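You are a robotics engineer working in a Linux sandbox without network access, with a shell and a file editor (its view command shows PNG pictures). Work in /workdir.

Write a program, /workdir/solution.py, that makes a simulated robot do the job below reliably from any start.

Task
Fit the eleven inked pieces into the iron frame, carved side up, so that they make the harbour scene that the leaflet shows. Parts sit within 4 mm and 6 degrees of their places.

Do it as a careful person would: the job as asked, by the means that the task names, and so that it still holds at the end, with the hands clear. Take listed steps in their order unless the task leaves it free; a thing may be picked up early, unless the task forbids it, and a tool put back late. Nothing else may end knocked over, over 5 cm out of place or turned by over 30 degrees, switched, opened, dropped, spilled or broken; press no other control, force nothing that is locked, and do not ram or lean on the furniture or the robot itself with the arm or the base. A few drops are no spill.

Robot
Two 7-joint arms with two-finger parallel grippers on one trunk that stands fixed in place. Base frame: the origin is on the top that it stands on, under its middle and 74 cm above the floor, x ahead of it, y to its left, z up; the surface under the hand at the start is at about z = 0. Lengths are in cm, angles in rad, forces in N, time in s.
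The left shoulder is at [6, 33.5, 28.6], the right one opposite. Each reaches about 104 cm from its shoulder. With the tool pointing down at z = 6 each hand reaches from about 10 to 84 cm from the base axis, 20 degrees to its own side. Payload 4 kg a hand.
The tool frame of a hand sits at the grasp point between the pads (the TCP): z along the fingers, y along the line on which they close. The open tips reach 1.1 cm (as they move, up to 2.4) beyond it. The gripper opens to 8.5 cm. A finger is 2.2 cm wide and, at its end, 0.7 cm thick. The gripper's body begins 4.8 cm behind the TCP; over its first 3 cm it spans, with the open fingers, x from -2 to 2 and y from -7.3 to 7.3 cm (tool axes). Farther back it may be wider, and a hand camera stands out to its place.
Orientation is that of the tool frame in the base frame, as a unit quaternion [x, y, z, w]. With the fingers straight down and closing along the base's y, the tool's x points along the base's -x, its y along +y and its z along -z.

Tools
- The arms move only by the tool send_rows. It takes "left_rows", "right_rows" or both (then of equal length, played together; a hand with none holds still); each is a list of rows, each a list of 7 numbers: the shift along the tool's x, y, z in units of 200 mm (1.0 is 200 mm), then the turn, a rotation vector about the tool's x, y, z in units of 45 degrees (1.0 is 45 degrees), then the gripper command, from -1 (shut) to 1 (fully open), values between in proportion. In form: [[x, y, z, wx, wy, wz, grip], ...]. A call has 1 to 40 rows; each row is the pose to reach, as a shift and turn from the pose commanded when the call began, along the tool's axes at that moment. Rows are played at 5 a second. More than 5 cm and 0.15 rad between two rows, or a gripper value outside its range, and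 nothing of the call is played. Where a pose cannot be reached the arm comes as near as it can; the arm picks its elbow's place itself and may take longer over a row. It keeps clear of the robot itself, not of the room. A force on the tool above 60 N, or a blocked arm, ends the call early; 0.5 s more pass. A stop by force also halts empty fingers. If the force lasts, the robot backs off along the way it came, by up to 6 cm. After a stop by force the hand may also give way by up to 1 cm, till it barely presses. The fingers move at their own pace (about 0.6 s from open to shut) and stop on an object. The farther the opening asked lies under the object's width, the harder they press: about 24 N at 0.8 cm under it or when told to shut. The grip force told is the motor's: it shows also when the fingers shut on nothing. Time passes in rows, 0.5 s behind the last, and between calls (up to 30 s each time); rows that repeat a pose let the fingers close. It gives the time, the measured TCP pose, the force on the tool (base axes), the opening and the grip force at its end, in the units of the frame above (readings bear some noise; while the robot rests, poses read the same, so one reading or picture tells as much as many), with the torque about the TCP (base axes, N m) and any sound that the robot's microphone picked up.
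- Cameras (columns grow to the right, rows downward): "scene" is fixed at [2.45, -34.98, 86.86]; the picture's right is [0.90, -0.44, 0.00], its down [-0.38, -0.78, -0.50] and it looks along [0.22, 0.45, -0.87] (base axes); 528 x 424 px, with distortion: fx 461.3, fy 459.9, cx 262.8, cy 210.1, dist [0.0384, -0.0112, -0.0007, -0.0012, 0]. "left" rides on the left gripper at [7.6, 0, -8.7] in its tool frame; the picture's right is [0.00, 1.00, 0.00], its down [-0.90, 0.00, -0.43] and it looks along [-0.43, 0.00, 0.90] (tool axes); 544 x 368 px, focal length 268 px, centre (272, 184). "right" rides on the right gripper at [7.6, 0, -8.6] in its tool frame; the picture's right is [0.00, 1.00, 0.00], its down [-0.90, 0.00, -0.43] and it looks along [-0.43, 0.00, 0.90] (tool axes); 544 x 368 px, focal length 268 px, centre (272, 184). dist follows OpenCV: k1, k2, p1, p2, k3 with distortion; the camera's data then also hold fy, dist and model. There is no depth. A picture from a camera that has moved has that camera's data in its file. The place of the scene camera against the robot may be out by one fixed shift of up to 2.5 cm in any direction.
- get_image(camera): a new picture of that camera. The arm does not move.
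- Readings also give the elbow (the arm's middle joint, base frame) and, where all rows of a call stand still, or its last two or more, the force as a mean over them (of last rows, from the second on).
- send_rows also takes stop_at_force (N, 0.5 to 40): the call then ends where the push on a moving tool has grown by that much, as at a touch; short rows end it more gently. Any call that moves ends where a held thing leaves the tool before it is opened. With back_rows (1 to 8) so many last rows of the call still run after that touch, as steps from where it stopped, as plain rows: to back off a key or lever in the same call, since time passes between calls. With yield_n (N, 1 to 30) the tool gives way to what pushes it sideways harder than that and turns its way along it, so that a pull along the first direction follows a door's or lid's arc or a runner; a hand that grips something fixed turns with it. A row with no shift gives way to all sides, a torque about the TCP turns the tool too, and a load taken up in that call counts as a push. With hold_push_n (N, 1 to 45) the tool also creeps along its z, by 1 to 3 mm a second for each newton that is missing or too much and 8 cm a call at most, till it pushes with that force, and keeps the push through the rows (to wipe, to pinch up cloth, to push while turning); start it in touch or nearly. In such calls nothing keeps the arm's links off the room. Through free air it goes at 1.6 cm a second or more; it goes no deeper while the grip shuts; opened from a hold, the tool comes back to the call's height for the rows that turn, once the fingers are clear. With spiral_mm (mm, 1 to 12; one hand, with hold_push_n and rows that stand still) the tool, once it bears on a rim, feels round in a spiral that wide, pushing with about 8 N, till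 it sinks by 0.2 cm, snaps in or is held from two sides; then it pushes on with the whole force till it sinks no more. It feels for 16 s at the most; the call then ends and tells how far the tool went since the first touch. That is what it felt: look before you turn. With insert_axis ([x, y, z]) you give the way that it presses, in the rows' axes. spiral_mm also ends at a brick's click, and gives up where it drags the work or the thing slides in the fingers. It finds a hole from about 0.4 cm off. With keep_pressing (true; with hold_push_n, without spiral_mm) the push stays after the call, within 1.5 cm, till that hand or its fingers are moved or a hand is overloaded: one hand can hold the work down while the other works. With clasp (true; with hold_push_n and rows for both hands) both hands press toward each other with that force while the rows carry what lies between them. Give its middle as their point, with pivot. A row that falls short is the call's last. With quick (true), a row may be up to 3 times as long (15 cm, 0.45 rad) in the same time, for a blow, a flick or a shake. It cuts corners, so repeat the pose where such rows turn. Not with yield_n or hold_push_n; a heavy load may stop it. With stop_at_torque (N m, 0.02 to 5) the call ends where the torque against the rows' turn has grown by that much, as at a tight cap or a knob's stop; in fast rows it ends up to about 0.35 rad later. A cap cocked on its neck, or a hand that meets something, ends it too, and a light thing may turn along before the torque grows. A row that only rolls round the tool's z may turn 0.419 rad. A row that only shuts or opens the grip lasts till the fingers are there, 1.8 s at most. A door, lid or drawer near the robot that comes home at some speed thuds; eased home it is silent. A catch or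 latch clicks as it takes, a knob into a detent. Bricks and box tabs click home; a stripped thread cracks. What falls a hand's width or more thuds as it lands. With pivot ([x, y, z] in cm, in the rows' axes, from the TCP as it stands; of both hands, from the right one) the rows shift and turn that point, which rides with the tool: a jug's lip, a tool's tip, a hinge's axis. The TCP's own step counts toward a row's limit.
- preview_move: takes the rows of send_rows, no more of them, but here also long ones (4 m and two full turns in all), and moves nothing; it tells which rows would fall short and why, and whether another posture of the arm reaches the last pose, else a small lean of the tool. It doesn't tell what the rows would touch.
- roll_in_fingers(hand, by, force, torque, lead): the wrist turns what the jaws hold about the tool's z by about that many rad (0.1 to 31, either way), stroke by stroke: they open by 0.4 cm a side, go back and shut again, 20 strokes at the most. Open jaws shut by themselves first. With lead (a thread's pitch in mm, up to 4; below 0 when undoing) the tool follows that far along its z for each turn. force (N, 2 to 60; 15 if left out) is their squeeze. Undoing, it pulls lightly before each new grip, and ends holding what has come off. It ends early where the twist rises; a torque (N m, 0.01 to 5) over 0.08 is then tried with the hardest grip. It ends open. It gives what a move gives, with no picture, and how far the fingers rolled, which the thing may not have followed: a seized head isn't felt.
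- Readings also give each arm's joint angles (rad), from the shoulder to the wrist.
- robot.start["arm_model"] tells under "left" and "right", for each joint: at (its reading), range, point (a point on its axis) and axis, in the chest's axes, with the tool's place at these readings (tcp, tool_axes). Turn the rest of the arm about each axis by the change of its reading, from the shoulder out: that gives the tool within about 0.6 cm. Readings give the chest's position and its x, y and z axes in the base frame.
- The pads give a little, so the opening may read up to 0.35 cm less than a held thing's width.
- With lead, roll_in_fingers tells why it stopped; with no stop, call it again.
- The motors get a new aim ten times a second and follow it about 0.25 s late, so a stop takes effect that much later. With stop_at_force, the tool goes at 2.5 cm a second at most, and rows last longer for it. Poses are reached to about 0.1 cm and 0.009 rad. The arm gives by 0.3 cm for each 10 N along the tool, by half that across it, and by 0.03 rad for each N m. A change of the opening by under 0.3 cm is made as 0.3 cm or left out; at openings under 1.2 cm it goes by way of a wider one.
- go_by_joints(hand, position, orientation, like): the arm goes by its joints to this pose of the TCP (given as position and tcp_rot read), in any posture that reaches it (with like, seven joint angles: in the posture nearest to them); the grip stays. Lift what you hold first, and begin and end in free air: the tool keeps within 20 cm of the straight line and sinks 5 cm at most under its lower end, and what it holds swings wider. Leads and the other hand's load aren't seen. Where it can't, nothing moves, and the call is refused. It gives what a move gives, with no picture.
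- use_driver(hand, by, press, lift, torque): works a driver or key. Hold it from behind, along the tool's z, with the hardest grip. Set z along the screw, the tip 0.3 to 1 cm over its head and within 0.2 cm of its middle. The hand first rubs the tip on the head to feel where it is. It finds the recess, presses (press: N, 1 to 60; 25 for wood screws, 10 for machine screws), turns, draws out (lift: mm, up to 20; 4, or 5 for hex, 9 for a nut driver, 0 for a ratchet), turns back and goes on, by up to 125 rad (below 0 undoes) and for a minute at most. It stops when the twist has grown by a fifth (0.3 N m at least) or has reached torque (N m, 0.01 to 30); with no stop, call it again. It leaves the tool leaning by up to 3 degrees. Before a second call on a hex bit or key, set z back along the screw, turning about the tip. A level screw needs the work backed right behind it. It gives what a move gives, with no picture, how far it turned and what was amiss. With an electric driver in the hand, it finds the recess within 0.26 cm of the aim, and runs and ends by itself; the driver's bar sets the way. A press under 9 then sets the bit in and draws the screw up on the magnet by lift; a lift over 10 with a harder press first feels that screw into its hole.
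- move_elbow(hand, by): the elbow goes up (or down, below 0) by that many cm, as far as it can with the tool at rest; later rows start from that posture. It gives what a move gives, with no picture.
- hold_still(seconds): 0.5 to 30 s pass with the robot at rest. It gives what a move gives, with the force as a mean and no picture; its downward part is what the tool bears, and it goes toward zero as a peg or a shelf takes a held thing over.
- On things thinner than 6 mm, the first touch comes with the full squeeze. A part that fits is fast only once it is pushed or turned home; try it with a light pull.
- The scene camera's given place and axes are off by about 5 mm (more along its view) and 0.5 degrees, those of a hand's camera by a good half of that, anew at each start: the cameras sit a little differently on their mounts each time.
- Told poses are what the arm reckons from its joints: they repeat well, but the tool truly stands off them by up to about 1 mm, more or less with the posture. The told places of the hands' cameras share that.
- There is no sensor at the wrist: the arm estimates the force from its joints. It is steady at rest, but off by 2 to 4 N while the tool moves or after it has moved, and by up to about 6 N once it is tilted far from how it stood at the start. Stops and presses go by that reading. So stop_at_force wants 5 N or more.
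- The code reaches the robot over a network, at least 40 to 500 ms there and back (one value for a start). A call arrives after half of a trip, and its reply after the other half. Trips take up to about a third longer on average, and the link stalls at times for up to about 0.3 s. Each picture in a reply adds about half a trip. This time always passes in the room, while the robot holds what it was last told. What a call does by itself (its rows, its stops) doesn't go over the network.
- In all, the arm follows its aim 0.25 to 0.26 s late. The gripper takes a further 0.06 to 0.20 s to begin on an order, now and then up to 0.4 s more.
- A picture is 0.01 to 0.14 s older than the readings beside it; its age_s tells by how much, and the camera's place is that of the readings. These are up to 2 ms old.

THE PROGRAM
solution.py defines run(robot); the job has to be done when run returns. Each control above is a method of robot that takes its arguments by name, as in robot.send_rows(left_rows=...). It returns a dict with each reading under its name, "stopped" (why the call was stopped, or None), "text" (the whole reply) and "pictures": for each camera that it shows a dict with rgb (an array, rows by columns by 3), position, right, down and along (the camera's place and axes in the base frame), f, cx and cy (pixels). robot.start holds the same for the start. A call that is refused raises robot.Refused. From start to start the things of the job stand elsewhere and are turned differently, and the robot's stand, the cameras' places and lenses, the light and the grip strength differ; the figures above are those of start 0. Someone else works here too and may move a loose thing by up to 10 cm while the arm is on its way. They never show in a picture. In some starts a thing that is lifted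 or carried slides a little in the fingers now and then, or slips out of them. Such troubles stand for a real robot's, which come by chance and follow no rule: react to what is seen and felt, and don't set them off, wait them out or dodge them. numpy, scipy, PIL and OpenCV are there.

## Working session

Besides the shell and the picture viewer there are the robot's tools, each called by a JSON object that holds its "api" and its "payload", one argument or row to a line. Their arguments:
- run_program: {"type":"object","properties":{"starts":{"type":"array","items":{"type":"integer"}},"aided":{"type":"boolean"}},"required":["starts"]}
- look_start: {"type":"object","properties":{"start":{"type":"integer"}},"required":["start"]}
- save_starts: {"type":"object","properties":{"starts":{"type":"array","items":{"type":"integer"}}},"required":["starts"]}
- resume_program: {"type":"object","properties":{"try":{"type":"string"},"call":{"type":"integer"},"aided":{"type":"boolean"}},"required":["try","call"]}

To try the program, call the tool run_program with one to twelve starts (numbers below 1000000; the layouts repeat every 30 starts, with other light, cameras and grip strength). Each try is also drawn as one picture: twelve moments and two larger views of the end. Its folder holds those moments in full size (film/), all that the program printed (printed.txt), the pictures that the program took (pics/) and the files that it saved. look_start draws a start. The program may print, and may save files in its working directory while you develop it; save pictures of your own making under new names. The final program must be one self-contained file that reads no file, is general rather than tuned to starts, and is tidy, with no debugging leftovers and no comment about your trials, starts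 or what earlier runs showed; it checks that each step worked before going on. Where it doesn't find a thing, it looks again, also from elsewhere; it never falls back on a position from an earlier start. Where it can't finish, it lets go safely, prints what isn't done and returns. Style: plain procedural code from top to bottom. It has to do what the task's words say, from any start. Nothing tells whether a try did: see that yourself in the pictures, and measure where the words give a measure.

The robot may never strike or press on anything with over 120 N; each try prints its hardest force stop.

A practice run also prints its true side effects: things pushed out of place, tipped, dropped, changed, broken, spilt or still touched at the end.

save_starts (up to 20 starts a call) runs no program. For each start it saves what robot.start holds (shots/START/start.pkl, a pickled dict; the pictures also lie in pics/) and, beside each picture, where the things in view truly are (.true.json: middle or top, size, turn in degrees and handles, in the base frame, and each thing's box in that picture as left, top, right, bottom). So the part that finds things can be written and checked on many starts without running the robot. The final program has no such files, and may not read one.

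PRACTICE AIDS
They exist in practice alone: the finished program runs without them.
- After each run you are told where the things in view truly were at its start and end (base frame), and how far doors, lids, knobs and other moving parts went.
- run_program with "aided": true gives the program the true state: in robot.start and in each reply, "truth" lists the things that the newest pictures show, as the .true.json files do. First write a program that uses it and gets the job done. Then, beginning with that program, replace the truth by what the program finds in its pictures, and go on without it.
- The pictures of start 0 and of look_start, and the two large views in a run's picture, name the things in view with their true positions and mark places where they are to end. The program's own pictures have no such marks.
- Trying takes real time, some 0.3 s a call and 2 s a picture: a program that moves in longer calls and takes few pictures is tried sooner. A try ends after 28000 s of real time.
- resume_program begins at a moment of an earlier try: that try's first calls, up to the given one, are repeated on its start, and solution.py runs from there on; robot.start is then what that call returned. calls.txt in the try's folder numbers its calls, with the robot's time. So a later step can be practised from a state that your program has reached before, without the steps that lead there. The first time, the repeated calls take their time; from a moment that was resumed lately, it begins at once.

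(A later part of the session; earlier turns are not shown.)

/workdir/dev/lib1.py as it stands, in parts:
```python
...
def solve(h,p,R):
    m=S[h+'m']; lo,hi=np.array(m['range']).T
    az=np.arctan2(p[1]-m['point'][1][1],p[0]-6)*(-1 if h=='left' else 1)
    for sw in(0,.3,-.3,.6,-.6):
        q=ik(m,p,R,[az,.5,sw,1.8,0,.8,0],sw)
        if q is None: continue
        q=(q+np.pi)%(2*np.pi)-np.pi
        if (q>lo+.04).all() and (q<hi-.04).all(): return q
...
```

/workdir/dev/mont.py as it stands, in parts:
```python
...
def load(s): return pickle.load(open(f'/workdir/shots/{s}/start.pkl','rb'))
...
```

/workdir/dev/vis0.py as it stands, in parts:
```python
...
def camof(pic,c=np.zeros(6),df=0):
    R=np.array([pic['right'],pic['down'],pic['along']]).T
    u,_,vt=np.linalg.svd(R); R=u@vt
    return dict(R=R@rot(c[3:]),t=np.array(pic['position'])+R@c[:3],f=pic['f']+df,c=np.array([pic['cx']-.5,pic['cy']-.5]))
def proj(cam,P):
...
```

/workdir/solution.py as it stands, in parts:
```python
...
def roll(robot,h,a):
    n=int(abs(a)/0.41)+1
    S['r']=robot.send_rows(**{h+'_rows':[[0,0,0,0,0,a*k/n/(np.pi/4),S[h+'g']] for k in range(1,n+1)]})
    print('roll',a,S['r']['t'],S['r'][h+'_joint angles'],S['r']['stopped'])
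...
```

View /workdir/dev/a.png

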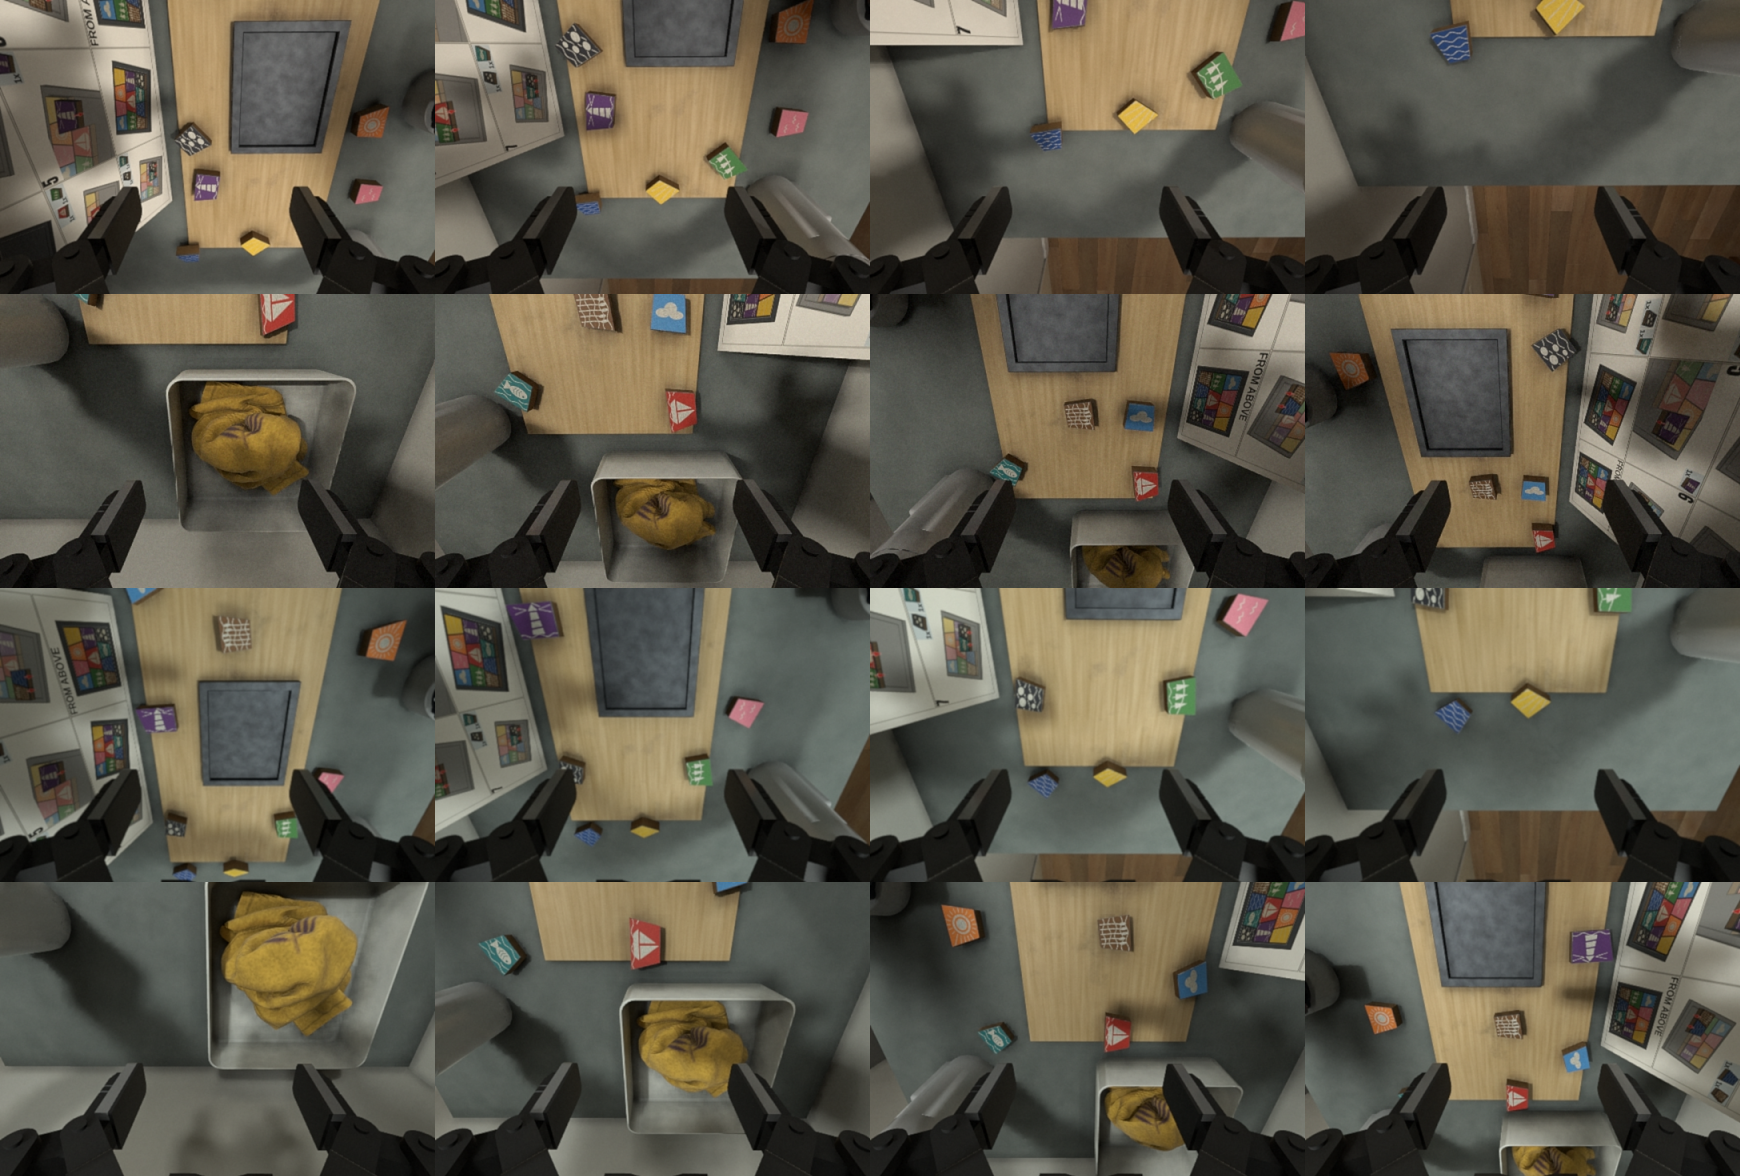

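```bash
cd /workdir/dev; mkdir -p src; cat > src/10_geom.py <<'E'
# ---------------------------------------------------------------- geometry

def rot(v):
    return Rotation.from_rotvec(v).as_matrix()


def pose(shift=(0, 0, 0), turn=(0, 0, 0)):
    T = np.eye(4)
    T[:3, :3] = rot(turn)
    T[:3, 3] = shift
    return T


def inv(T):
    return np.linalg.inv(T)


def carry(T, points):
    return np.asarray(points, float) @ T[:3, :3].T + T[:3, 3]


def twist(T):
    return np.r_[T[:3, 3], Rotation.from_matrix(T[:3, :3]).as_rotvec()]


def moved(T, step):
    """T after a step (shift and turn) along its own axes."""
    return T @ pose(step[:3], step[3:])


def raised(T, height):
    return pose((0, 0, height)) @ T


def heading(T):
    return np.arctan2(T[1, 0], T[0, 0])


def slope(T):
    return np.degrees(np.arccos(min(1.0, abs(T[2, 2]))))


def at_height(outline, z=0.0):
    return np.c_[outline, np.full(len(outline), z)]


def rectangle(half):
    return np.array([[-1, 1], [-1, -1], [1, -1], [1, 1]]) * half


def outside(outline, points):
    """How far points lie beyond each side of an anticlockwise convex outline."""
    along = np.roll(outline, -1, 0) - outline
    normal = along[:, ::-1] * [1, -1] / np.linalg.norm(along, axis=1)[:, None]
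    return points[..., :2] @ normal.T - (outline * normal).sum(1)


def tip_reach(gap):
    return np.interp(gap, [0, 4.1, 5.5, 7.0, 8.53], [2.40, 2.21, 1.99, 1.62, 1.07])


def hand_boxes(gap):
    """The hand as boxes (low corner, high corner) in the tool frame: fingers, links, body, camera, wrist."""
    inner, tip = gap / 2, tip_reach(gap)
    half = [((-1.1, inner, tip - 2.0), (1.1, inner + 0.8, tip)),
            ((-1.1, inner, tip - 3.9), (1.1, inner + 1.6, tip - 2.0)),
            ((-1.5, inner - 0.2, tip - 6.5), (1.5, inner + 3.2, tip - 3.6)),
            ((-2.0, inner - 1.0, -9.5), (2.0, min(7.4, inner + 4.4), tip - 5.2))]
    mirror = [((a[0], -b[1], a[2]), (b[0], -a[1], b[2])) for a, b in half]
    rest = [((-3.4, -3.4, -14), (3.4, 3.4, -6.3)), ((3, -2.6, -13), (10, 2.6, -7.6)),
            ((-4.4, -4.4, -32), (4.4, 4.4, -14))]
    return np.array(half + mirror + rest)


def box_corners(box):
    return np.array([[box[i, 0], box[j, 1], box[k, 2]] for i in (0, 1) for j in (0, 1) for k in (0, 1)])


E
cat > src/20_cam.py <<'E'
# ---------------------------------------------------------------- cameras

def make_view(picture, hand, tool, gap):
    axes = np.array([picture["right"], picture["down"], picture["along"]]).T
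    told = pose(picture["position"], Rotation.from_matrix(axes).as_rotvec())
    view = dict(hand=hand, told=told, tool=tool, gap=gap, f=picture["f"], rgb=picture["rgb"].astype(np.float32),
                centre=np.array([picture["cx"], picture["cy"]]) - 0.5)
    return remount(view)


def remount(view):
    """Applies the mounting correction of the hand's camera and masks the hand out of the picture."""
    view["pose"] = moved(view["told"], state["mount"][view["hand"]])
    view["free"] = np.zeros(view["rgb"].shape[:2], np.uint8)
    view["free"][2:-2, 2:-2] = 1
    for box in hand_boxes(view["gap"])[:8]:
        hide(view, view["free"], carry(view["tool"], box_corners(box)), 2)
    view["free"][-28:] = 0
    return view


def project(view, points):
    local = (points - view["pose"][:3, 3]) @ view["pose"][:3, :3]
    return local[..., :2] / np.maximum(local[..., 2:], 0.3) * view["f"] + view["centre"]


def hide(view, mask, points, margin):
    hull = cv2.convexHull(np.round(project(view, points)).astype(np.int32))
    cv2.fillConvexPoly(mask, hull, 0)
    if margin:
        cv2.polylines(mask, [hull], True, 0, 2 * margin)


def sample(image, pixels, how=cv2.INTER_LINEAR):
    grid = np.clip(pixels, -9, 9999).astype(np.float32).reshape(-1, pixels.shape[-2], 2)
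    return cv2.remap(image, grid, None, how).reshape(pixels.shape[:-1] + image.shape[2:])


def plane_grid(low, high, step):
    return np.stack(np.meshgrid(np.arange(low[0], high[0], step), np.arange(low[1], high[1], step)), -1)


def from_above(view, grid, z, image=None):
    """The picture laid onto the level plane at height z, and where it is valid."""
    pixels = project(view, np.dstack([grid, np.full(grid.shape[:2], z)]))
    return sample(view["rgb"] if image is None else image, pixels), sample(view["free"], pixels, cv2.INTER_NEAREST) > 0


def pixel_shift(view, T, points):
    """Pixels of points that ride on T, and how they move with a step of T."""
    local = inv(view["pose"]) @ T
    x, y, z = carry(local, points).T
    lens = view["f"] / z[:, None, None] * np.stack([np.c_[z / z, 0 * z, -x / z], np.c_[0 * z, z / z, -y / z]], 1)
    by_shift = lens @ local[:3, :3]
    return project(view, carry(T, points)), np.concatenate([by_shift, np.cross(points[:, None], by_shift)], 2)


def find_edges(view, T, outline, thick, reach, free, count):
    """Looks across the sides of a prism's top. Gives points, edge pixels, normals, whether the side wall shows."""
    eye = carry(inv(T), view["pose"][:3, 3])
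    facing = outside(outline, eye)
    share = np.linspace(0.08, 0.92, count)[:, None]
    offsets = np.arange(-reach - 1, reach + 1.01, 0.25)
    found = []
    for k, (a, b) in enumerate(zip(outline, np.roll(outline, -1, 0))):
        points = at_height(a + (b - a) * share)
        pixels = project(view, carry(T, points))
        along = (pixels[-1] - pixels[0]) / (np.linalg.norm(pixels[-1] - pixels[0]) + 1e-9)
        normal = np.array([-along[1], along[0]])
        line = pixels[:, None] + offsets[:, None] * normal
        profile = sum(sample(view["rgb"], line + d * along, cv2.INTER_CUBIC) for d in (-1.5, 0, 1.5)) / 3
        change = np.linalg.norm(profile[:, 4:] - profile[:, :-4], axis=2)
        rows, middle = np.arange(count), offsets[2:-2]
        top = np.argmax(change * np.exp(-0.5 * (middle / (reach + 1)) ** 2), 1).clip(1, len(middle) - 2)
        before, peak, after = change[rows, top - 1], change[rows, top], change[rows, top + 1]
        shift = middle[top] + 0.125 * np.clip((after - before) / np.maximum(2 * peak - before - after, 1e-6), -2, 2)
        wall = np.abs((project(view, carry(T, points - [0, 0, thick])) - pixels) @ normal) * (facing[k] > 0)
        clear = sample(free, line[:, [0, len(offsets) // 2, -1]], cv2.INTER_NEAREST).min(1) > 0
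        found.append(np.c_[points, pixels + shift[:, None] * normal, np.tile(normal, (count, 1)), wall, peak,
                           np.full(count, k)][clear])
    found = np.vstack(found)
    return dict(points=found[:, :3], pixels=found[:, 3:5], normals=found[:, 5:7], wall=found[:, 7],
                strength=found[:, 8], side=found[:, 9])


def edge_misfit(view, T, edges):
    pixels, change = pixel_shift(view, T, edges["points"])
    return ((edges["pixels"] - pixels) * edges["normals"]).sum(1), np.einsum("ni,nij->nj", edges["normals"], change)


def peaks(score, count, radius, least):
    score = score.copy()
    for _ in range(count):
        _, value, _, spot = cv2.minMaxLoc(score)
        if value < least:
            return
        cv2.circle(score, spot, radius, -1, -1)
        yield spot[::-1], value


E
cat > src/30_frame.py <<'E'
# ---------------------------------------------------------------- finding the frame

def search_frame(views):
    """Level pose of the frame's rim with the best support from oriented edges, or None."""
    step = 0.25
    grid = plane_grid(TABLE_LOW, TABLE_HIGH, step)
    total, seen = np.zeros(grid.shape[:2] + (2,), np.float32), np.zeros(grid.shape[:2], np.float32)
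    for view in views:
        flat, valid = from_above(view, grid, RIM_TOP, cv2.GaussianBlur(np.log(view["rgb"][..., 0] + 10), (0, 0), 1))
        flat = cv2.GaussianBlur(flat, (0, 0), 1.2)
        valid = cv2.erode(valid.astype(np.uint8), np.ones((9, 9))) > 0
        rise = np.dstack(np.gradient(flat)[::-1])
        total += rise / (np.linalg.norm(rise, axis=2, keepdims=True) + 0.04) * valid[..., None]
        seen += valid
    total /= np.maximum(seen, 1)[..., None]
    best, best_score = None, 0.2
    corners = rectangle(FRAME_HALF)
    for angle in np.radians(np.arange(-180, 0, 3)):
        T = pose(turn=(0, 0, angle))
        kernel = np.zeros((2, 105, 105), np.float32)
        for a, b in zip(corners, np.roll(corners, -1, 0)):
            spots = np.round(carry(T, at_height(np.linspace(a, b, 50)))[:, :2] / step).astype(int) + 52
            kernel[:, spots[:, 1], spots[:, 0]] = (T[:2, :2] @ (a + b) / np.linalg.norm(a + b))[:, None] / 200
        score = cv2.filter2D(total[..., 0], -1, kernel[0]) + cv2.filter2D(total[..., 1], -1, kernel[1])
        for spot, best_score in peaks(score, 1, 1, best_score):
            best = pose((*grid[spot], RIM_TOP)) @ T
    return best


def frame_edges(view, frame, reach, covers=()):
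    free = view["free"].copy()
    for name, T in covers:
        hide(view, free, carry(T, prism(name)), 2)
    edges = find_edges(view, frame, rectangle(FRAME_HALF), FRAME_THICK, reach, free, 40)
    usable = (edges["wall"] < 0.4) | (edges["wall"] > reach + 3)
    return {key: value[usable] for key, value in edges.items()}


def fit_frame(view, guess, covers=()):
    """Pose of the frame near the guess, and the share of its visible outline that agrees with it."""
    frame, trust = guess, np.diag(1 / np.array([0.15, 0.15, 0.05, 0.004, 0.004, 0.02]) ** 2)
    for reach in (9, 5, 2.5, 1.5):
        edges = frame_edges(view, frame, reach, covers)
        if len(edges["side"]) < 15:
            return guess, 0.0
        for _ in range(4):
            misfit, change = edge_misfit(view, frame, edges)
            weight = 1 / (1 + (misfit / (0.25 * reach)) ** 2) ** 2
            step = np.linalg.solve(change.T * weight @ change + trust,
                                   change.T * weight @ misfit - trust @ twist(inv(guess) @ frame))
            frame = moved(frame, step)
    edges = frame_edges(view, frame, 3.5, covers)
    return frame, np.sum(np.abs(edge_misfit(view, frame, edges)[0]) < 0.8) / max(len(edges["side"]), 15)


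def fit_mount(views, guess):
    """Solves for the camera's mounting error and the frame's pose from views in several directions."""
    hand = views[0]["hand"]
    spread = np.array([0.4, 0.4, 0.7, 0.004, 0.004, 0.004, 3, 3, 0.01, 0.02, 0.02, 0.2])
    values = np.zeros(12)
    for reach in (16, 9, 4, 2):
        edges = [frame_edges(view, moved(guess, values[6:]), reach) for view in views]

        def misfit(x):
            return np.concatenate([edge_misfit(dict(view, pose=moved(view["told"], x[:6])), moved(guess, x[6:]), e)[0]
                                   for view, e in zip(views, edges)] + [x / spread * 0.5])

        fit = least_squares(misfit, values, loss="soft_l1", f_scale=0.1 * reach, x_scale=spread)
        values = fit.x
        state["mount"][hand] = values[:6]
        for view in views:
            remount(view)
    return moved(guess, values[6:]), np.mean(np.abs(fit.fun[:-12]) < 0.8)


E
cat > src/00_head.py <<'E'
"""Fits the eleven inked pieces of the harbour scene into the iron frame.

Lengths are in cm. Poses are 4 x 4 matrices in the base frame. The pose of a piece lies in the middle of
its carved face and that of the frame in the middle of its rim, both with x along the rows, y toward the
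top of the scene and z up.
"""
import cv2
import numpy as np
from scipy.optimize import least_squares
from scipy.spatial.transform import Rotation

TABLE_LOW, TABLE_HIGH = (0, -56), (66, 62)
FRAME_HALF, POCKET_HALF = np.array([9.85, 7.75]), np.array([8.45, 6.35])
FRAME_THICK, POCKET_DEPTH, BOARD_TOP = 1.3, 0.9, 0.9
RIM_TOP = BOARD_TOP + FRAME_THICK
PIECE_THICK, PIECE_DEPTH, ROW_PITCH, PLAY = 2.1, 4.1, 4.2, 0.1

# The leaflet's rows from the top, in the order of its steps, and the cuts between pieces (x at top, x at bottom).
ROWS = [(("cloud", "gull", "sun", "ray"), ((-4.5, -3.7), (0.2, -0.4), (3.7, 4.9))),
        (("hill", "boat", "tower"), ((-2.4, -3.4), (2.4, 3.4))),
        (("reed", "wave", "fish", "pebble"), ((-3.7, -4.8), (-0.5, 0.4), (4.7, 3.8)))]

state = {}


E
cat > t_frame.py <<'E'
import glob,pickle,time,sys
exec(''.join(open(f).read() for f in sorted(glob.glob('src/[0-3]*.py'))))
np.set_printoptions(precision=3,suppress=True,linewidth=170)
def mk(s):
    r=s['read'];h=s['hand']
    return make_view(s['pic'],h,pose(r[h+'_position'],Rotation.from_quat(r[h+'_tcp_rot']).as_rotvec()),r[h+'_finger_gap'])
if __name__=='__main__':
  cal={}
  for d in sorted(glob.glob('../runs/00[67]_*')):
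    S=pickle.load(open(d+'/snaps.pkl','rb'))
    state['mount']={'left':np.zeros(6),'right':np.zeros(6)}
    tr=[t for s in S for t in s['truth'] if t['name']=='iron frame'][0]
    t=time.time()
    V=[mk(s) for s in S if s['tag']=='survey'] or [mk(s) for s in S if s['tag']=='frame'][:3]
    F=search_frame(V)
    print(d,tr['centre'],tr['yaw'],F[:3,3],np.degrees(heading(F)),round(time.time()-t,1))
    for h in('right','left'):
        V=[mk(s) for s in S if s['tag']=='frame' and s['hand']==h]
        F2,q=fit_mount(V,F)
        print('  ',h,len(V),state['mount'][h][:3],np.degrees(state['mount'][h][3:]),F2[:3,3],np.degrees(heading(F2)).round(2),slope(F2).round(2),q.round(2))
        for v in V[:4]:
            F3,q=fit_frame(v,moved(F2,[.2,-.1,0,0,0,.01])); e=twist(inv(F2)@F3); print('        ',e[:3],np.degrees(e[3:]),q.round(2))
    cal[d]=dict(state['mount'])
  pickle.dump(cal,open('cal1.pkl','wb'))
  v=V[-1]; im=v['rgb'].copy(); im[v['free']==0]=im[v['free']==0]*.7+[60,0,0]
  S=pickle.load(open('../runs/006_start0/snaps.pkl','rb')); state['mount']=cal['../runs/006_start0']
  v=[mk(s) for s in S if s['tag']=='fingers'][2]; im2=v['rgb'].copy(); im2[v['free']==0]=im2[v['free']==0]*.7+[60,0,0]
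  cv2.imwrite('a.png',np.hstack([im,im2])[:,:,::-1].astype('uint8'))
E
python3 t_frame.py | awk '!/^        / || NR<24'
```

```text
../runs/006_start0 [35.0, 9.0, 1.6] -90.0 [34.75  9.    2.2 ] -89.99999999999999 0.5
   right 12 [-0.111 -0.117 -0.921] [-0.031 -0.136 -0.141] [35.037  8.995  2.159] -89.94 0.14 0.97
         [-0.003 -0.004  0.017] [-0.008  0.061 -0.059] 1.0
         [0.013 0.02  0.019] [ 0.013  0.039 -0.112] 1.0
         [-0.011  0.006  0.001] [ 0.008 -0.013  0.002] 1.0
         [0.037 0.015 0.007] [-0.015  0.045 -0.067] 1.0
   left 12 [ 0.097  0.237 -0.436] [ 0.04  -0.04   0.225] [35.06   9.031  1.981] -89.97 0.1 0.97
         [ 0.018  0.016 -0.008] [-0.107  0.02  -0.055] 1.0
         [0.012 0.013 0.013] [ 0.017 -0.044 -0.023] 1.0
         [-0.018 -0.007  0.005] [0.02  0.034 0.015] 1.0
         [ 0.045  0.012 -0.   ] [-0.017  0.058 -0.003] 1.0
../runs/007_start13 [25.0, -1.0, 1.6] -90.0 [25.75 -1.    2.2 ] -89.99999999999999 0.5
   right 4 [-2.382  2.161  0.22 ] [4.267 5.64  0.232] [25.049 -0.773  2.2  ] -90.88 11.95 0.48
         [0.245 0.002 0.   ] [ 0.015 -0.002  0.019] 0.48
         [ 0.014 -0.062  0.024] [-0.012  0.027  0.097] 0.44
         [ 0.22  -0.163 -0.01 ] [0.021 0.049 2.875] 0.61
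         [ 0.037 -0.033 -0.011] [0.012 0.09  0.463] 0.69
   left 4 [ 3.901  2.465 -0.024] [ 5.22  -9.091  1.232] [25.082 -1.292  2.2  ] -95.05 12.57 0.43
         [0.009 0.18  0.012] [ 0.015  0.04  -0.638] 0.49
         [ 0.281 -0.153  0.005] [-0.065 -0.047  2.464] 0.58
         [ 0.178 -0.016 -0.029] [ 0.082 -0.081 -0.253] 0.76
         [ 0.169  0.013 -0.021] [0.019 0.009 2.704] 0.61
../runs/007_start19 [30.0, 9.0, 1.6] -90.0 [30.25  8.75  2.2 ] -89.99999999999999 0.5
   right 4 [-0.114 -0.049 -0.161] [-0.268 -0.034 -0.346] [30.051  9.056  2.2  ] -90.02 0.06 0.98
   left 4 [ 0.178  0.027 -0.265] [-0.209 -0.02  -0.191] [30.006  8.92   2.2  ] -90.02 0.17 1.0
../runs/007_start26 [23.7, 5.6, 1.6] -24.0 [24.    4.75  2.2 ] -21.0 0.5
   right 4 [-0.198 -0.057 -0.824] [-0.564 -0.283  4.495] [23.945  5.016  2.2  ] -27.97 1.14 0.72
   left 4 [-1.126  1.911 -0.849] [ 3.436  2.279 -0.837] [23.854  5.605  2.2  ] -20.77 8.7 0.45
../runs/007_start3 [24.5, 15.7, 1.6] 1.0 [25.5 14.5  2.2] -180.0 0.5
   right 4 [-0.172  0.063 -1.905] [ 0.071 -0.946  2.36 ] [25.427 15.025  2.2  ] 177.58 0.79 0.72
   left 4 [ 0.034 -0.273 -1.508] [-1.625  0.29  -0.025] [25.204 15.183  2.2  ] -179.06 0.23 0.6
../runs/007_start5 [29.6, 8.8, 1.6] -90.0 [29.75  8.25  2.2 ] -89.99999999999999 0.5
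   right 4 [ 0.109 -0.185 -0.355] [-0.192 -0.208 -0.05 ] [29.65  8.76  2.2 ] -90.3 0.1 0.97
   left 4 [ 0.284  0.272 -0.611] [-0.176 -0.418  0.324] [29.5    8.675  2.2  ] -90.61 0.19 1.0
../runs/007_start7 [26.9, 6.0, 1.6] -4.0 [27.5   5.75  2.2 ] -3.0000000000000004 0.5
   right 4 [ 0.073  1.792 -0.135] [ 3.095 -0.072 -0.183] [26.748  5.929  2.2  ] -2.2 10.1 0.45
   left 4 [-1.841  2.314 -0.369] [ 4.571  4.183 -2.167] [26.913  6.073  2.2  ] 2.23 10.65 0.47
```

View /workdir/dev/a.png

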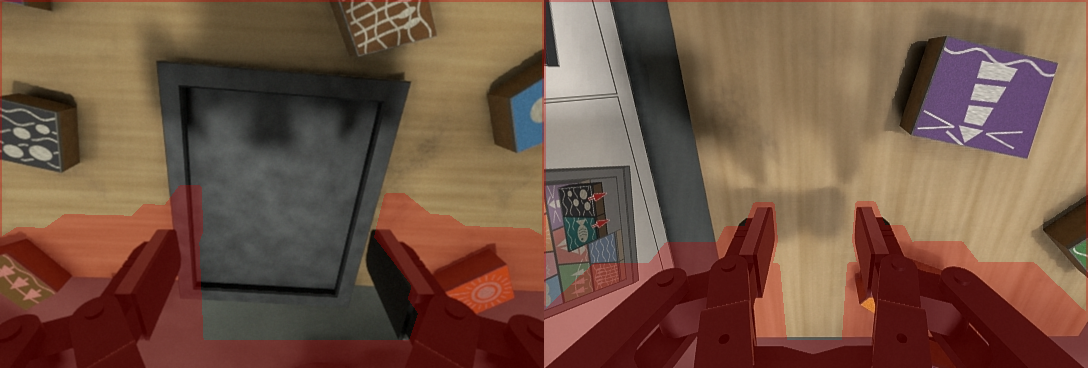

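```bash
cd /workdir; ls; ls dev src runs; wc -l src/* dev/*.py
```

```text
dev
pics
runs
shots
solution.py
start0
dev:
a.png
cal.py
cal0.pkl
cal1.pkl
hands.png
kin.py
leaf.png
lib0.py
lib1.py
mont.py
scene0.png
scene1.png
scene2.png
shape.py
shape0.pkl
src
t_frame.py
vis0.py

runs:
002_start1
004_start0
005_start0
006_start0
007_start13
007_start19
007_start26
007_start3
007_start5
007_start7
   31 dev/cal.py
   25 dev/kin.py
   44 dev/lib0.py
   46 dev/lib1.py
   12 dev/mont.py
   55 dev/shape.py
   28 dev/t_frame.py
   37 dev/vis0.py
  278 totalls: cannot access 'src': No such file or directory
wc: 'src/*': No such file or directory
```

```bash
cd /workdir; cat src/00_head.py src/10_geom.py src/20_cam.py src/30_frame.py
```

```text
cat: src/00_head.py: No such file or directory
cat: src/10_geom.py: No such file or directory
cat: src/20_cam.py: No such file or directory
cat: src/30_frame.py: No such file or directory
```

```bash
cd /workdir; cat dev/kin.py dev/lib1.py dev/t_frame.py; cat solution.py
```

```text
import numpy as np
from scipy.spatial.transform import Rotation as Rot
def rot(v):
    a=np.linalg.norm(v)
    if a<1e-12: return np.eye(3)
    k=np.array([[0,-v[2],v[1]],[v[2],0,-v[0]],[-v[1],v[0],0]])/a
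    return np.eye(3)+np.sin(a)*k+(1-np.cos(a))*k@k
def fk(m,q):
    R=np.eye(3); t=np.array(m['chest'],float); pts=[];axs=[]
    for i in range(7):
        p=np.array(m['point'][i]); a=np.array(m['axis'][i]); a=a/np.linalg.norm(a)
        pts.append(R@p+t); axs.append(R@a)
        Ri=rot(a*(q[i]-m['at'][i]))
        t=t+R@(p-Ri@p); R=R@Ri
    return R@np.array(m['tcp'])+t, R@np.array(m['tool_axes']).T, np.array(pts), np.array(axs)
def ik(m,p,R,q0,swing=0.0):
    q=np.array(q0,float); lo,hi=np.array(m['range']).T
    for it in range(100):
        pc,Rc,pts,axs=fk(m,q)
        e=np.r_[(p-pc)/30,Rot.from_matrix(R@Rc.T).as_rotvec(),swing-q[2]]
        if np.abs(e).max()<1e-4: return q
        J=np.vstack([np.cross(axs,pc-pts).T/30,axs.T,np.eye(7)[2]])
        d=np.linalg.solve(J.T@J+1e-4*np.eye(7),J.T@e)
        q+=d*min(1,0.4/np.abs(d).max())
    return None
import pickle, json
np.set_printoptions(precision=3,suppress=True,linewidth=170)
DOWN=np.diag([-1.,1,-1])
S={}
def Rz(a): return Rot.from_euler('z',a,degrees=True).as_matrix()
def Ry(a): return Rot.from_euler('y',a,degrees=True).as_matrix()
def pose(h): r=S['r']; return np.array(r[h+'_position'],float),Rot.from_quat(r[h+'_tcp_rot']).as_matrix()
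def T(yaw,tilt=0): return Rz(yaw)@Ry(tilt)@DOWN
def report(h,p,R,tag):
    r=S['r']; pm,Rm=pose(h)
    print(tag,h,np.round(p,2),'err',(pm-p).round(2),np.degrees(Rot.from_matrix(Rm@R.T).as_rotvec()).round(2),r['stopped'],r['t'],r[h+'_joint angles'],r[h+'_finger_gap'],r[h+'_contact_force'])
def solve(h,p,R):
    m=S[h+'m']; lo,hi=np.array(m['range']).T
    az=np.arctan2(p[1]-m['point'][1][1],p[0]-6)*(-1 if h=='left' else 1)
    for sw in(0,.3,-.3,.6,-.6):
        q=ik(m,p,R,[az,.5,sw,1.8,0,.8,0],sw)
        if q is None: continue
        q=(q+np.pi)%(2*np.pi)-np.pi
        if (q>lo+.04).all() and (q<hi-.04).all(): return q
def joints(robot,h,p,R,quiet=False):
    p=np.array(p,float); q=solve(h,p,R)
    if q is None: print('no ik',h,p); return None
    try: S['r']=robot.go_by_joints(hand=h,position=list(p),orientation=list(Rot.from_matrix(R).as_quat()),like=list(q))
    except robot.Refused as e: print('refused',h,p,q,e); return None
    if not quiet: report(h,p,R,'J'); print('    want',q)
    return S['r']
def line(robot,h,p,R,g=None,step=3.0,hold=0,quiet=False,**kw):
    if g is not None: S[h+'g']=g
    p=np.array(p,float); p0,R0=pose(h)
    d=R0.T@(p-p0); w=Rot.from_matrix(R0.T@R).as_rotvec()
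    n=int(max(np.linalg.norm(d)/step,np.linalg.norm(w)/0.12))+1
    rows=[list(d*k/n/20)+list(w*k/n/(np.pi/4))+[S[h+'g']] for k in range(1,n+1)]
    rows+=[rows[-1]]*hold
    S['r']=robot.send_rows(**{h+'_rows':rows},**kw)
    if not quiet: report(h,p,R,'L')
    return S['r']
SN=[]
def snap(robot,h,tag=''):
    r=robot.get_image(camera=h)
    SN.append(dict(tag=tag,hand=h,pic=r['pictures'][h],read={k:v for k,v in S['r'].items() if k not in('pictures','truth')},truth=r.get('truth')))
    return r
def init(robot):
    r=robot.start; S['r']=r
    for h in('left','right'): S[h+'m']=dict(r['arm_model'][h],chest=r['chest position']); S[h+'g']=1
    return {t['name'].replace(' piece',''):t for t in r.get('truth',[])}
def done(): pickle.dump(SN,open('snaps.pkl','wb'))
import glob,pickle,time,sys
exec(''.join(open(f).read() for f in sorted(glob.glob('src/[0-3]*.py'))))
np.set_printoptions(precision=3,suppress=True,linewidth=170)
def mk(s):
    r=s['read'];h=s['hand']
    return make_view(s['pic'],h,pose(r[h+'_position'],Rotation.from_quat(r[h+'_tcp_rot']).as_rotvec()),r[h+'_finger_gap'])
if __name__=='__main__':
  cal={}
  for d in sorted(glob.glob('../runs/00[67]_*')):
    S=pickle.load(open(d+'/snaps.pkl','rb'))
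    state['mount']={'left':np.zeros(6),'right':np.zeros(6)}
    tr=[t for s in S for t in s['truth'] if t['name']=='iron frame'][0]
    t=time.time()
    V=[mk(s) for s in S if s['tag']=='survey'] or [mk(s) for s in S if s['tag']=='frame'][:3]
    F=search_frame(V)
    print(d,tr['centre'],tr['yaw'],F[:3,3],np.degrees(heading(F)),round(time.time()-t,1))
    for h in('right','left'):
        V=[mk(s) for s in S if s['tag']=='frame' and s['hand']==h]
        F2,q=fit_mount(V,F)
        print('  ',h,len(V),state['mount'][h][:3],np.degrees(state['mount'][h][3:]),F2[:3,3],np.degrees(heading(F2)).round(2),slope(F2).round(2),q.round(2))
        for v in V[:4]:
            F3,q=fit_frame(v,moved(F2,[.2,-.1,0,0,0,.01])); e=twist(inv(F2)@F3); print('        ',e[:3],np.degrees(e[3:]),q.round(2))
    cal[d]=dict(state['mount'])
  pickle.dump(cal,open('cal1.pkl','wb'))
  v=V[-1]; im=v['rgb'].copy(); im[v['free']==0]=im[v['free']==0]*.7+[60,0,0]
  S=pickle.load(open('../runs/006_start0/snaps.pkl','rb')); state['mount']=cal['../runs/006_start0']
  v=[mk(s) for s in S if s['tag']=='fingers'][2]; im2=v['rgb'].copy(); im2[v['free']==0]=im2[v['free']==0]*.7+[60,0,0]
  cv2.imwrite('a.png',np.hstack([im,im2])[:,:,::-1].astype('uint8'))
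import numpy as np
from scipy.spatial.transform import Rotation as Rot
def rot(v):
    a=np.linalg.norm(v)
    if a<1e-12: return np.eye(3)
    k=np.array([[0,-v[2],v[1]],[v[2],0,-v[0]],[-v[1],v[0],0]])/a
    return np.eye(3)+np.sin(a)*k+(1-np.cos(a))*k@k
def fk(m,q):
    R=np.eye(3); t=np.array(m['chest'],float); pts=[];axs=[]
    for i in range(7):
        p=np.array(m['point'][i]); a=np.array(m['axis'][i]); a=a/np.linalg.norm(a)
        pts.append(R@p+t); axs.append(R@a)
        Ri=rot(a*(q[i]-m['at'][i]))
        t=t+R@(p-Ri@p); R=R@Ri
    return R@np.array(m['tcp'])+t, R@np.array(m['tool_axes']).T, np.array(pts), np.array(axs)
def ik(m,p,R,q0,swing=0.0):
    q=np.array(q0,float); lo,hi=np.array(m['range']).T
    for it in range(100):
        pc,Rc,pts,axs=fk(m,q)
        e=np.r_[(p-pc)/30,Rot.from_matrix(R@Rc.T).as_rotvec(),swing-q[2]]
        if np.abs(e).max()<1e-4: return q
        J=np.vstack([np.cross(axs,pc-pts).T/30,axs.T,np.eye(7)[2]])
        d=np.linalg.solve(J.T@J+1e-4*np.eye(7),J.T@e)
        q+=d*min(1,0.4/np.abs(d).max())
    return None
import pickle, json
np.set_printoptions(precision=3,suppress=True,linewidth=170)
DOWN=np.diag([-1.,1,-1])
S={}
def Rz(a): return Rot.from_euler('z',a,degrees=True).as_matrix()
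def Ry(a): return Rot.from_euler('y',a,degrees=True).as_matrix()
def pose(h): r=S['r']; return np.array(r[h+'_position'],float),Rot.from_quat(r[h+'_tcp_rot']).as_matrix()
def T(yaw,tilt=0): return Rz(yaw)@Ry(tilt)@DOWN
def report(h,p,R,tag):
    r=S['r']; pm,Rm=pose(h)
    print(tag,h,np.round(p,2),'err',(pm-p).round(2),np.degrees(Rot.from_matrix(Rm@R.T).as_rotvec()).round(2),r['stopped'],r['t'],r[h+'_joint angles'],r[h+'_finger_gap'],r[h+'_contact_force'])
def solve(h,p,R):
    m=S[h+'m']; lo,hi=np.array(m['range']).T
    az=np.arctan2(p[1]-m['point'][1][1],p[0]-6)*(-1 if h=='left' else 1)
    for sw in(0,.3,-.3,.6,-.6):
        q=ik(m,p,R,[az,.5,sw,1.8,0,.8,0],sw)
        if q is None: continue
        q=(q+np.pi)%(2*np.pi)-np.pi
        if (q>lo+.04).all() and (q<hi-.04).all(): return q
def joints(robot,h,p,R,quiet=False):
    p=np.array(p,float); q=solve(h,p,R)
    if q is None: print('no ik',h,p); return None
    try: S['r']=robot.go_by_joints(hand=h,position=list(p),orientation=list(Rot.from_matrix(R).as_quat()),like=list(q))
    except robot.Refused as e: print('refused',h,p,q,e); return None
    if not quiet: report(h,p,R,'J'); print('    want',q)
    return S['r']
def line(robot,h,p,R,g=None,step=3.0,hold=0,quiet=False,**kw):
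    if g is not None: S[h+'g']=g
    p=np.array(p,float); p0,R0=pose(h)
    d=R0.T@(p-p0); w=Rot.from_matrix(R0.T@R).as_rotvec()
    n=int(max(np.linalg.norm(d)/step,np.linalg.norm(w)/0.12))+1
    rows=[list(d*k/n/20)+list(w*k/n/(np.pi/4))+[S[h+'g']] for k in range(1,n+1)]
    rows+=[rows[-1]]*hold
    S['r']=robot.send_rows(**{h+'_rows':rows},**kw)
    if not quiet: report(h,p,R,'L')
    return S['r']
SN=[]
def snap(robot,h,tag=''):
    r=robot.get_image(camera=h)
    SN.append(dict(tag=tag,hand=h,pic=r['pictures'][h],read={k:v for k,v in S['r'].items() if k not in('pictures','truth')},truth=r.get('truth')))
    return r
def init(robot):
    r=robot.start; S['r']=r
    for h in('left','right'): S[h+'m']=dict(r['arm_model'][h],chest=r['chest position']); S[h+'g']=1
    return {t['name'].replace(' piece',''):t for t in r.get('truth',[])}
def done(): pickle.dump(SN,open('snaps.pkl','wb'))
def run(robot):
    tr=init(robot)
    try: go(robot,tr)
    finally: done()
def roll(robot,h,a):
    n=int(abs(a)/0.41)+1
    S['r']=robot.send_rows(**{h+'_rows':[[0,0,0,0,0,a*k/n/(np.pi/4),S[h+'g']] for k in range(1,n+1)]})
    print('roll',a,S['r']['t'],S['r'][h+'_joint angles'],S['r']['stopped'])
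def go(robot,tr):
    joints(robot,'right',[32,-42,26],T(-90))
    for h,s in(('left',1),('right',-1)):
        ys=[(35,0),(29,14),(35,28),(32,42)]
        if h=='right': ys=ys[::-1]
        for x,y in ys:
            joints(robot,h,[x,s*y,26],T(90*s),quiet=True); r=snap(robot,h,'survey')
            tr.update({t['name'].replace(' piece',''):t for t in r['truth']})
    c=np.array(tr['iron frame']['centre'])
    for h,s,names in(('right',-1,['reed','boat']),('left',1,['fish','hill','wave'])):
        for y in(90,180,270):
            R=T(s*y); p=c-R[:,0]*2; p[2]=15
            if joints(robot,h,p,R,quiet=True): snap(robot,h,'frame')
        p=c+[3,0,0]; p[2]=6
        R=T(s*180)
        if joints(robot,h,p,R):
            line(robot,h,p,R,g=-0.03,hold=3,quiet=True)
            line(robot,h,p-[0,0,4],R,step=0.2,stop_at_force=5)
            line(robot,h,p+[0,0,5],R,g=1,quiet=True); snap(robot,h,'frame')
            roll(robot,h,1.5); roll(robot,h,-1.5)
        for n in names:
            if n not in tr: continue
            for y in(120,240):
                c2=np.array(tr[n]['centre']); R=T(s*y); p=c2-R[:,0]*3; p[2]=8.5 if n!='boat' else 11
                if solve(h,p,R) is None: continue
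                if joints(robot,h,p+[0,0,4],R,quiet=True):
                    line(robot,h,p,R,quiet=True); snap(robot,h,n); line(robot,h,p+[0,0,4],R,quiet=True)
        joints(robot,h,[32,42*s,26],T(90*s))
```

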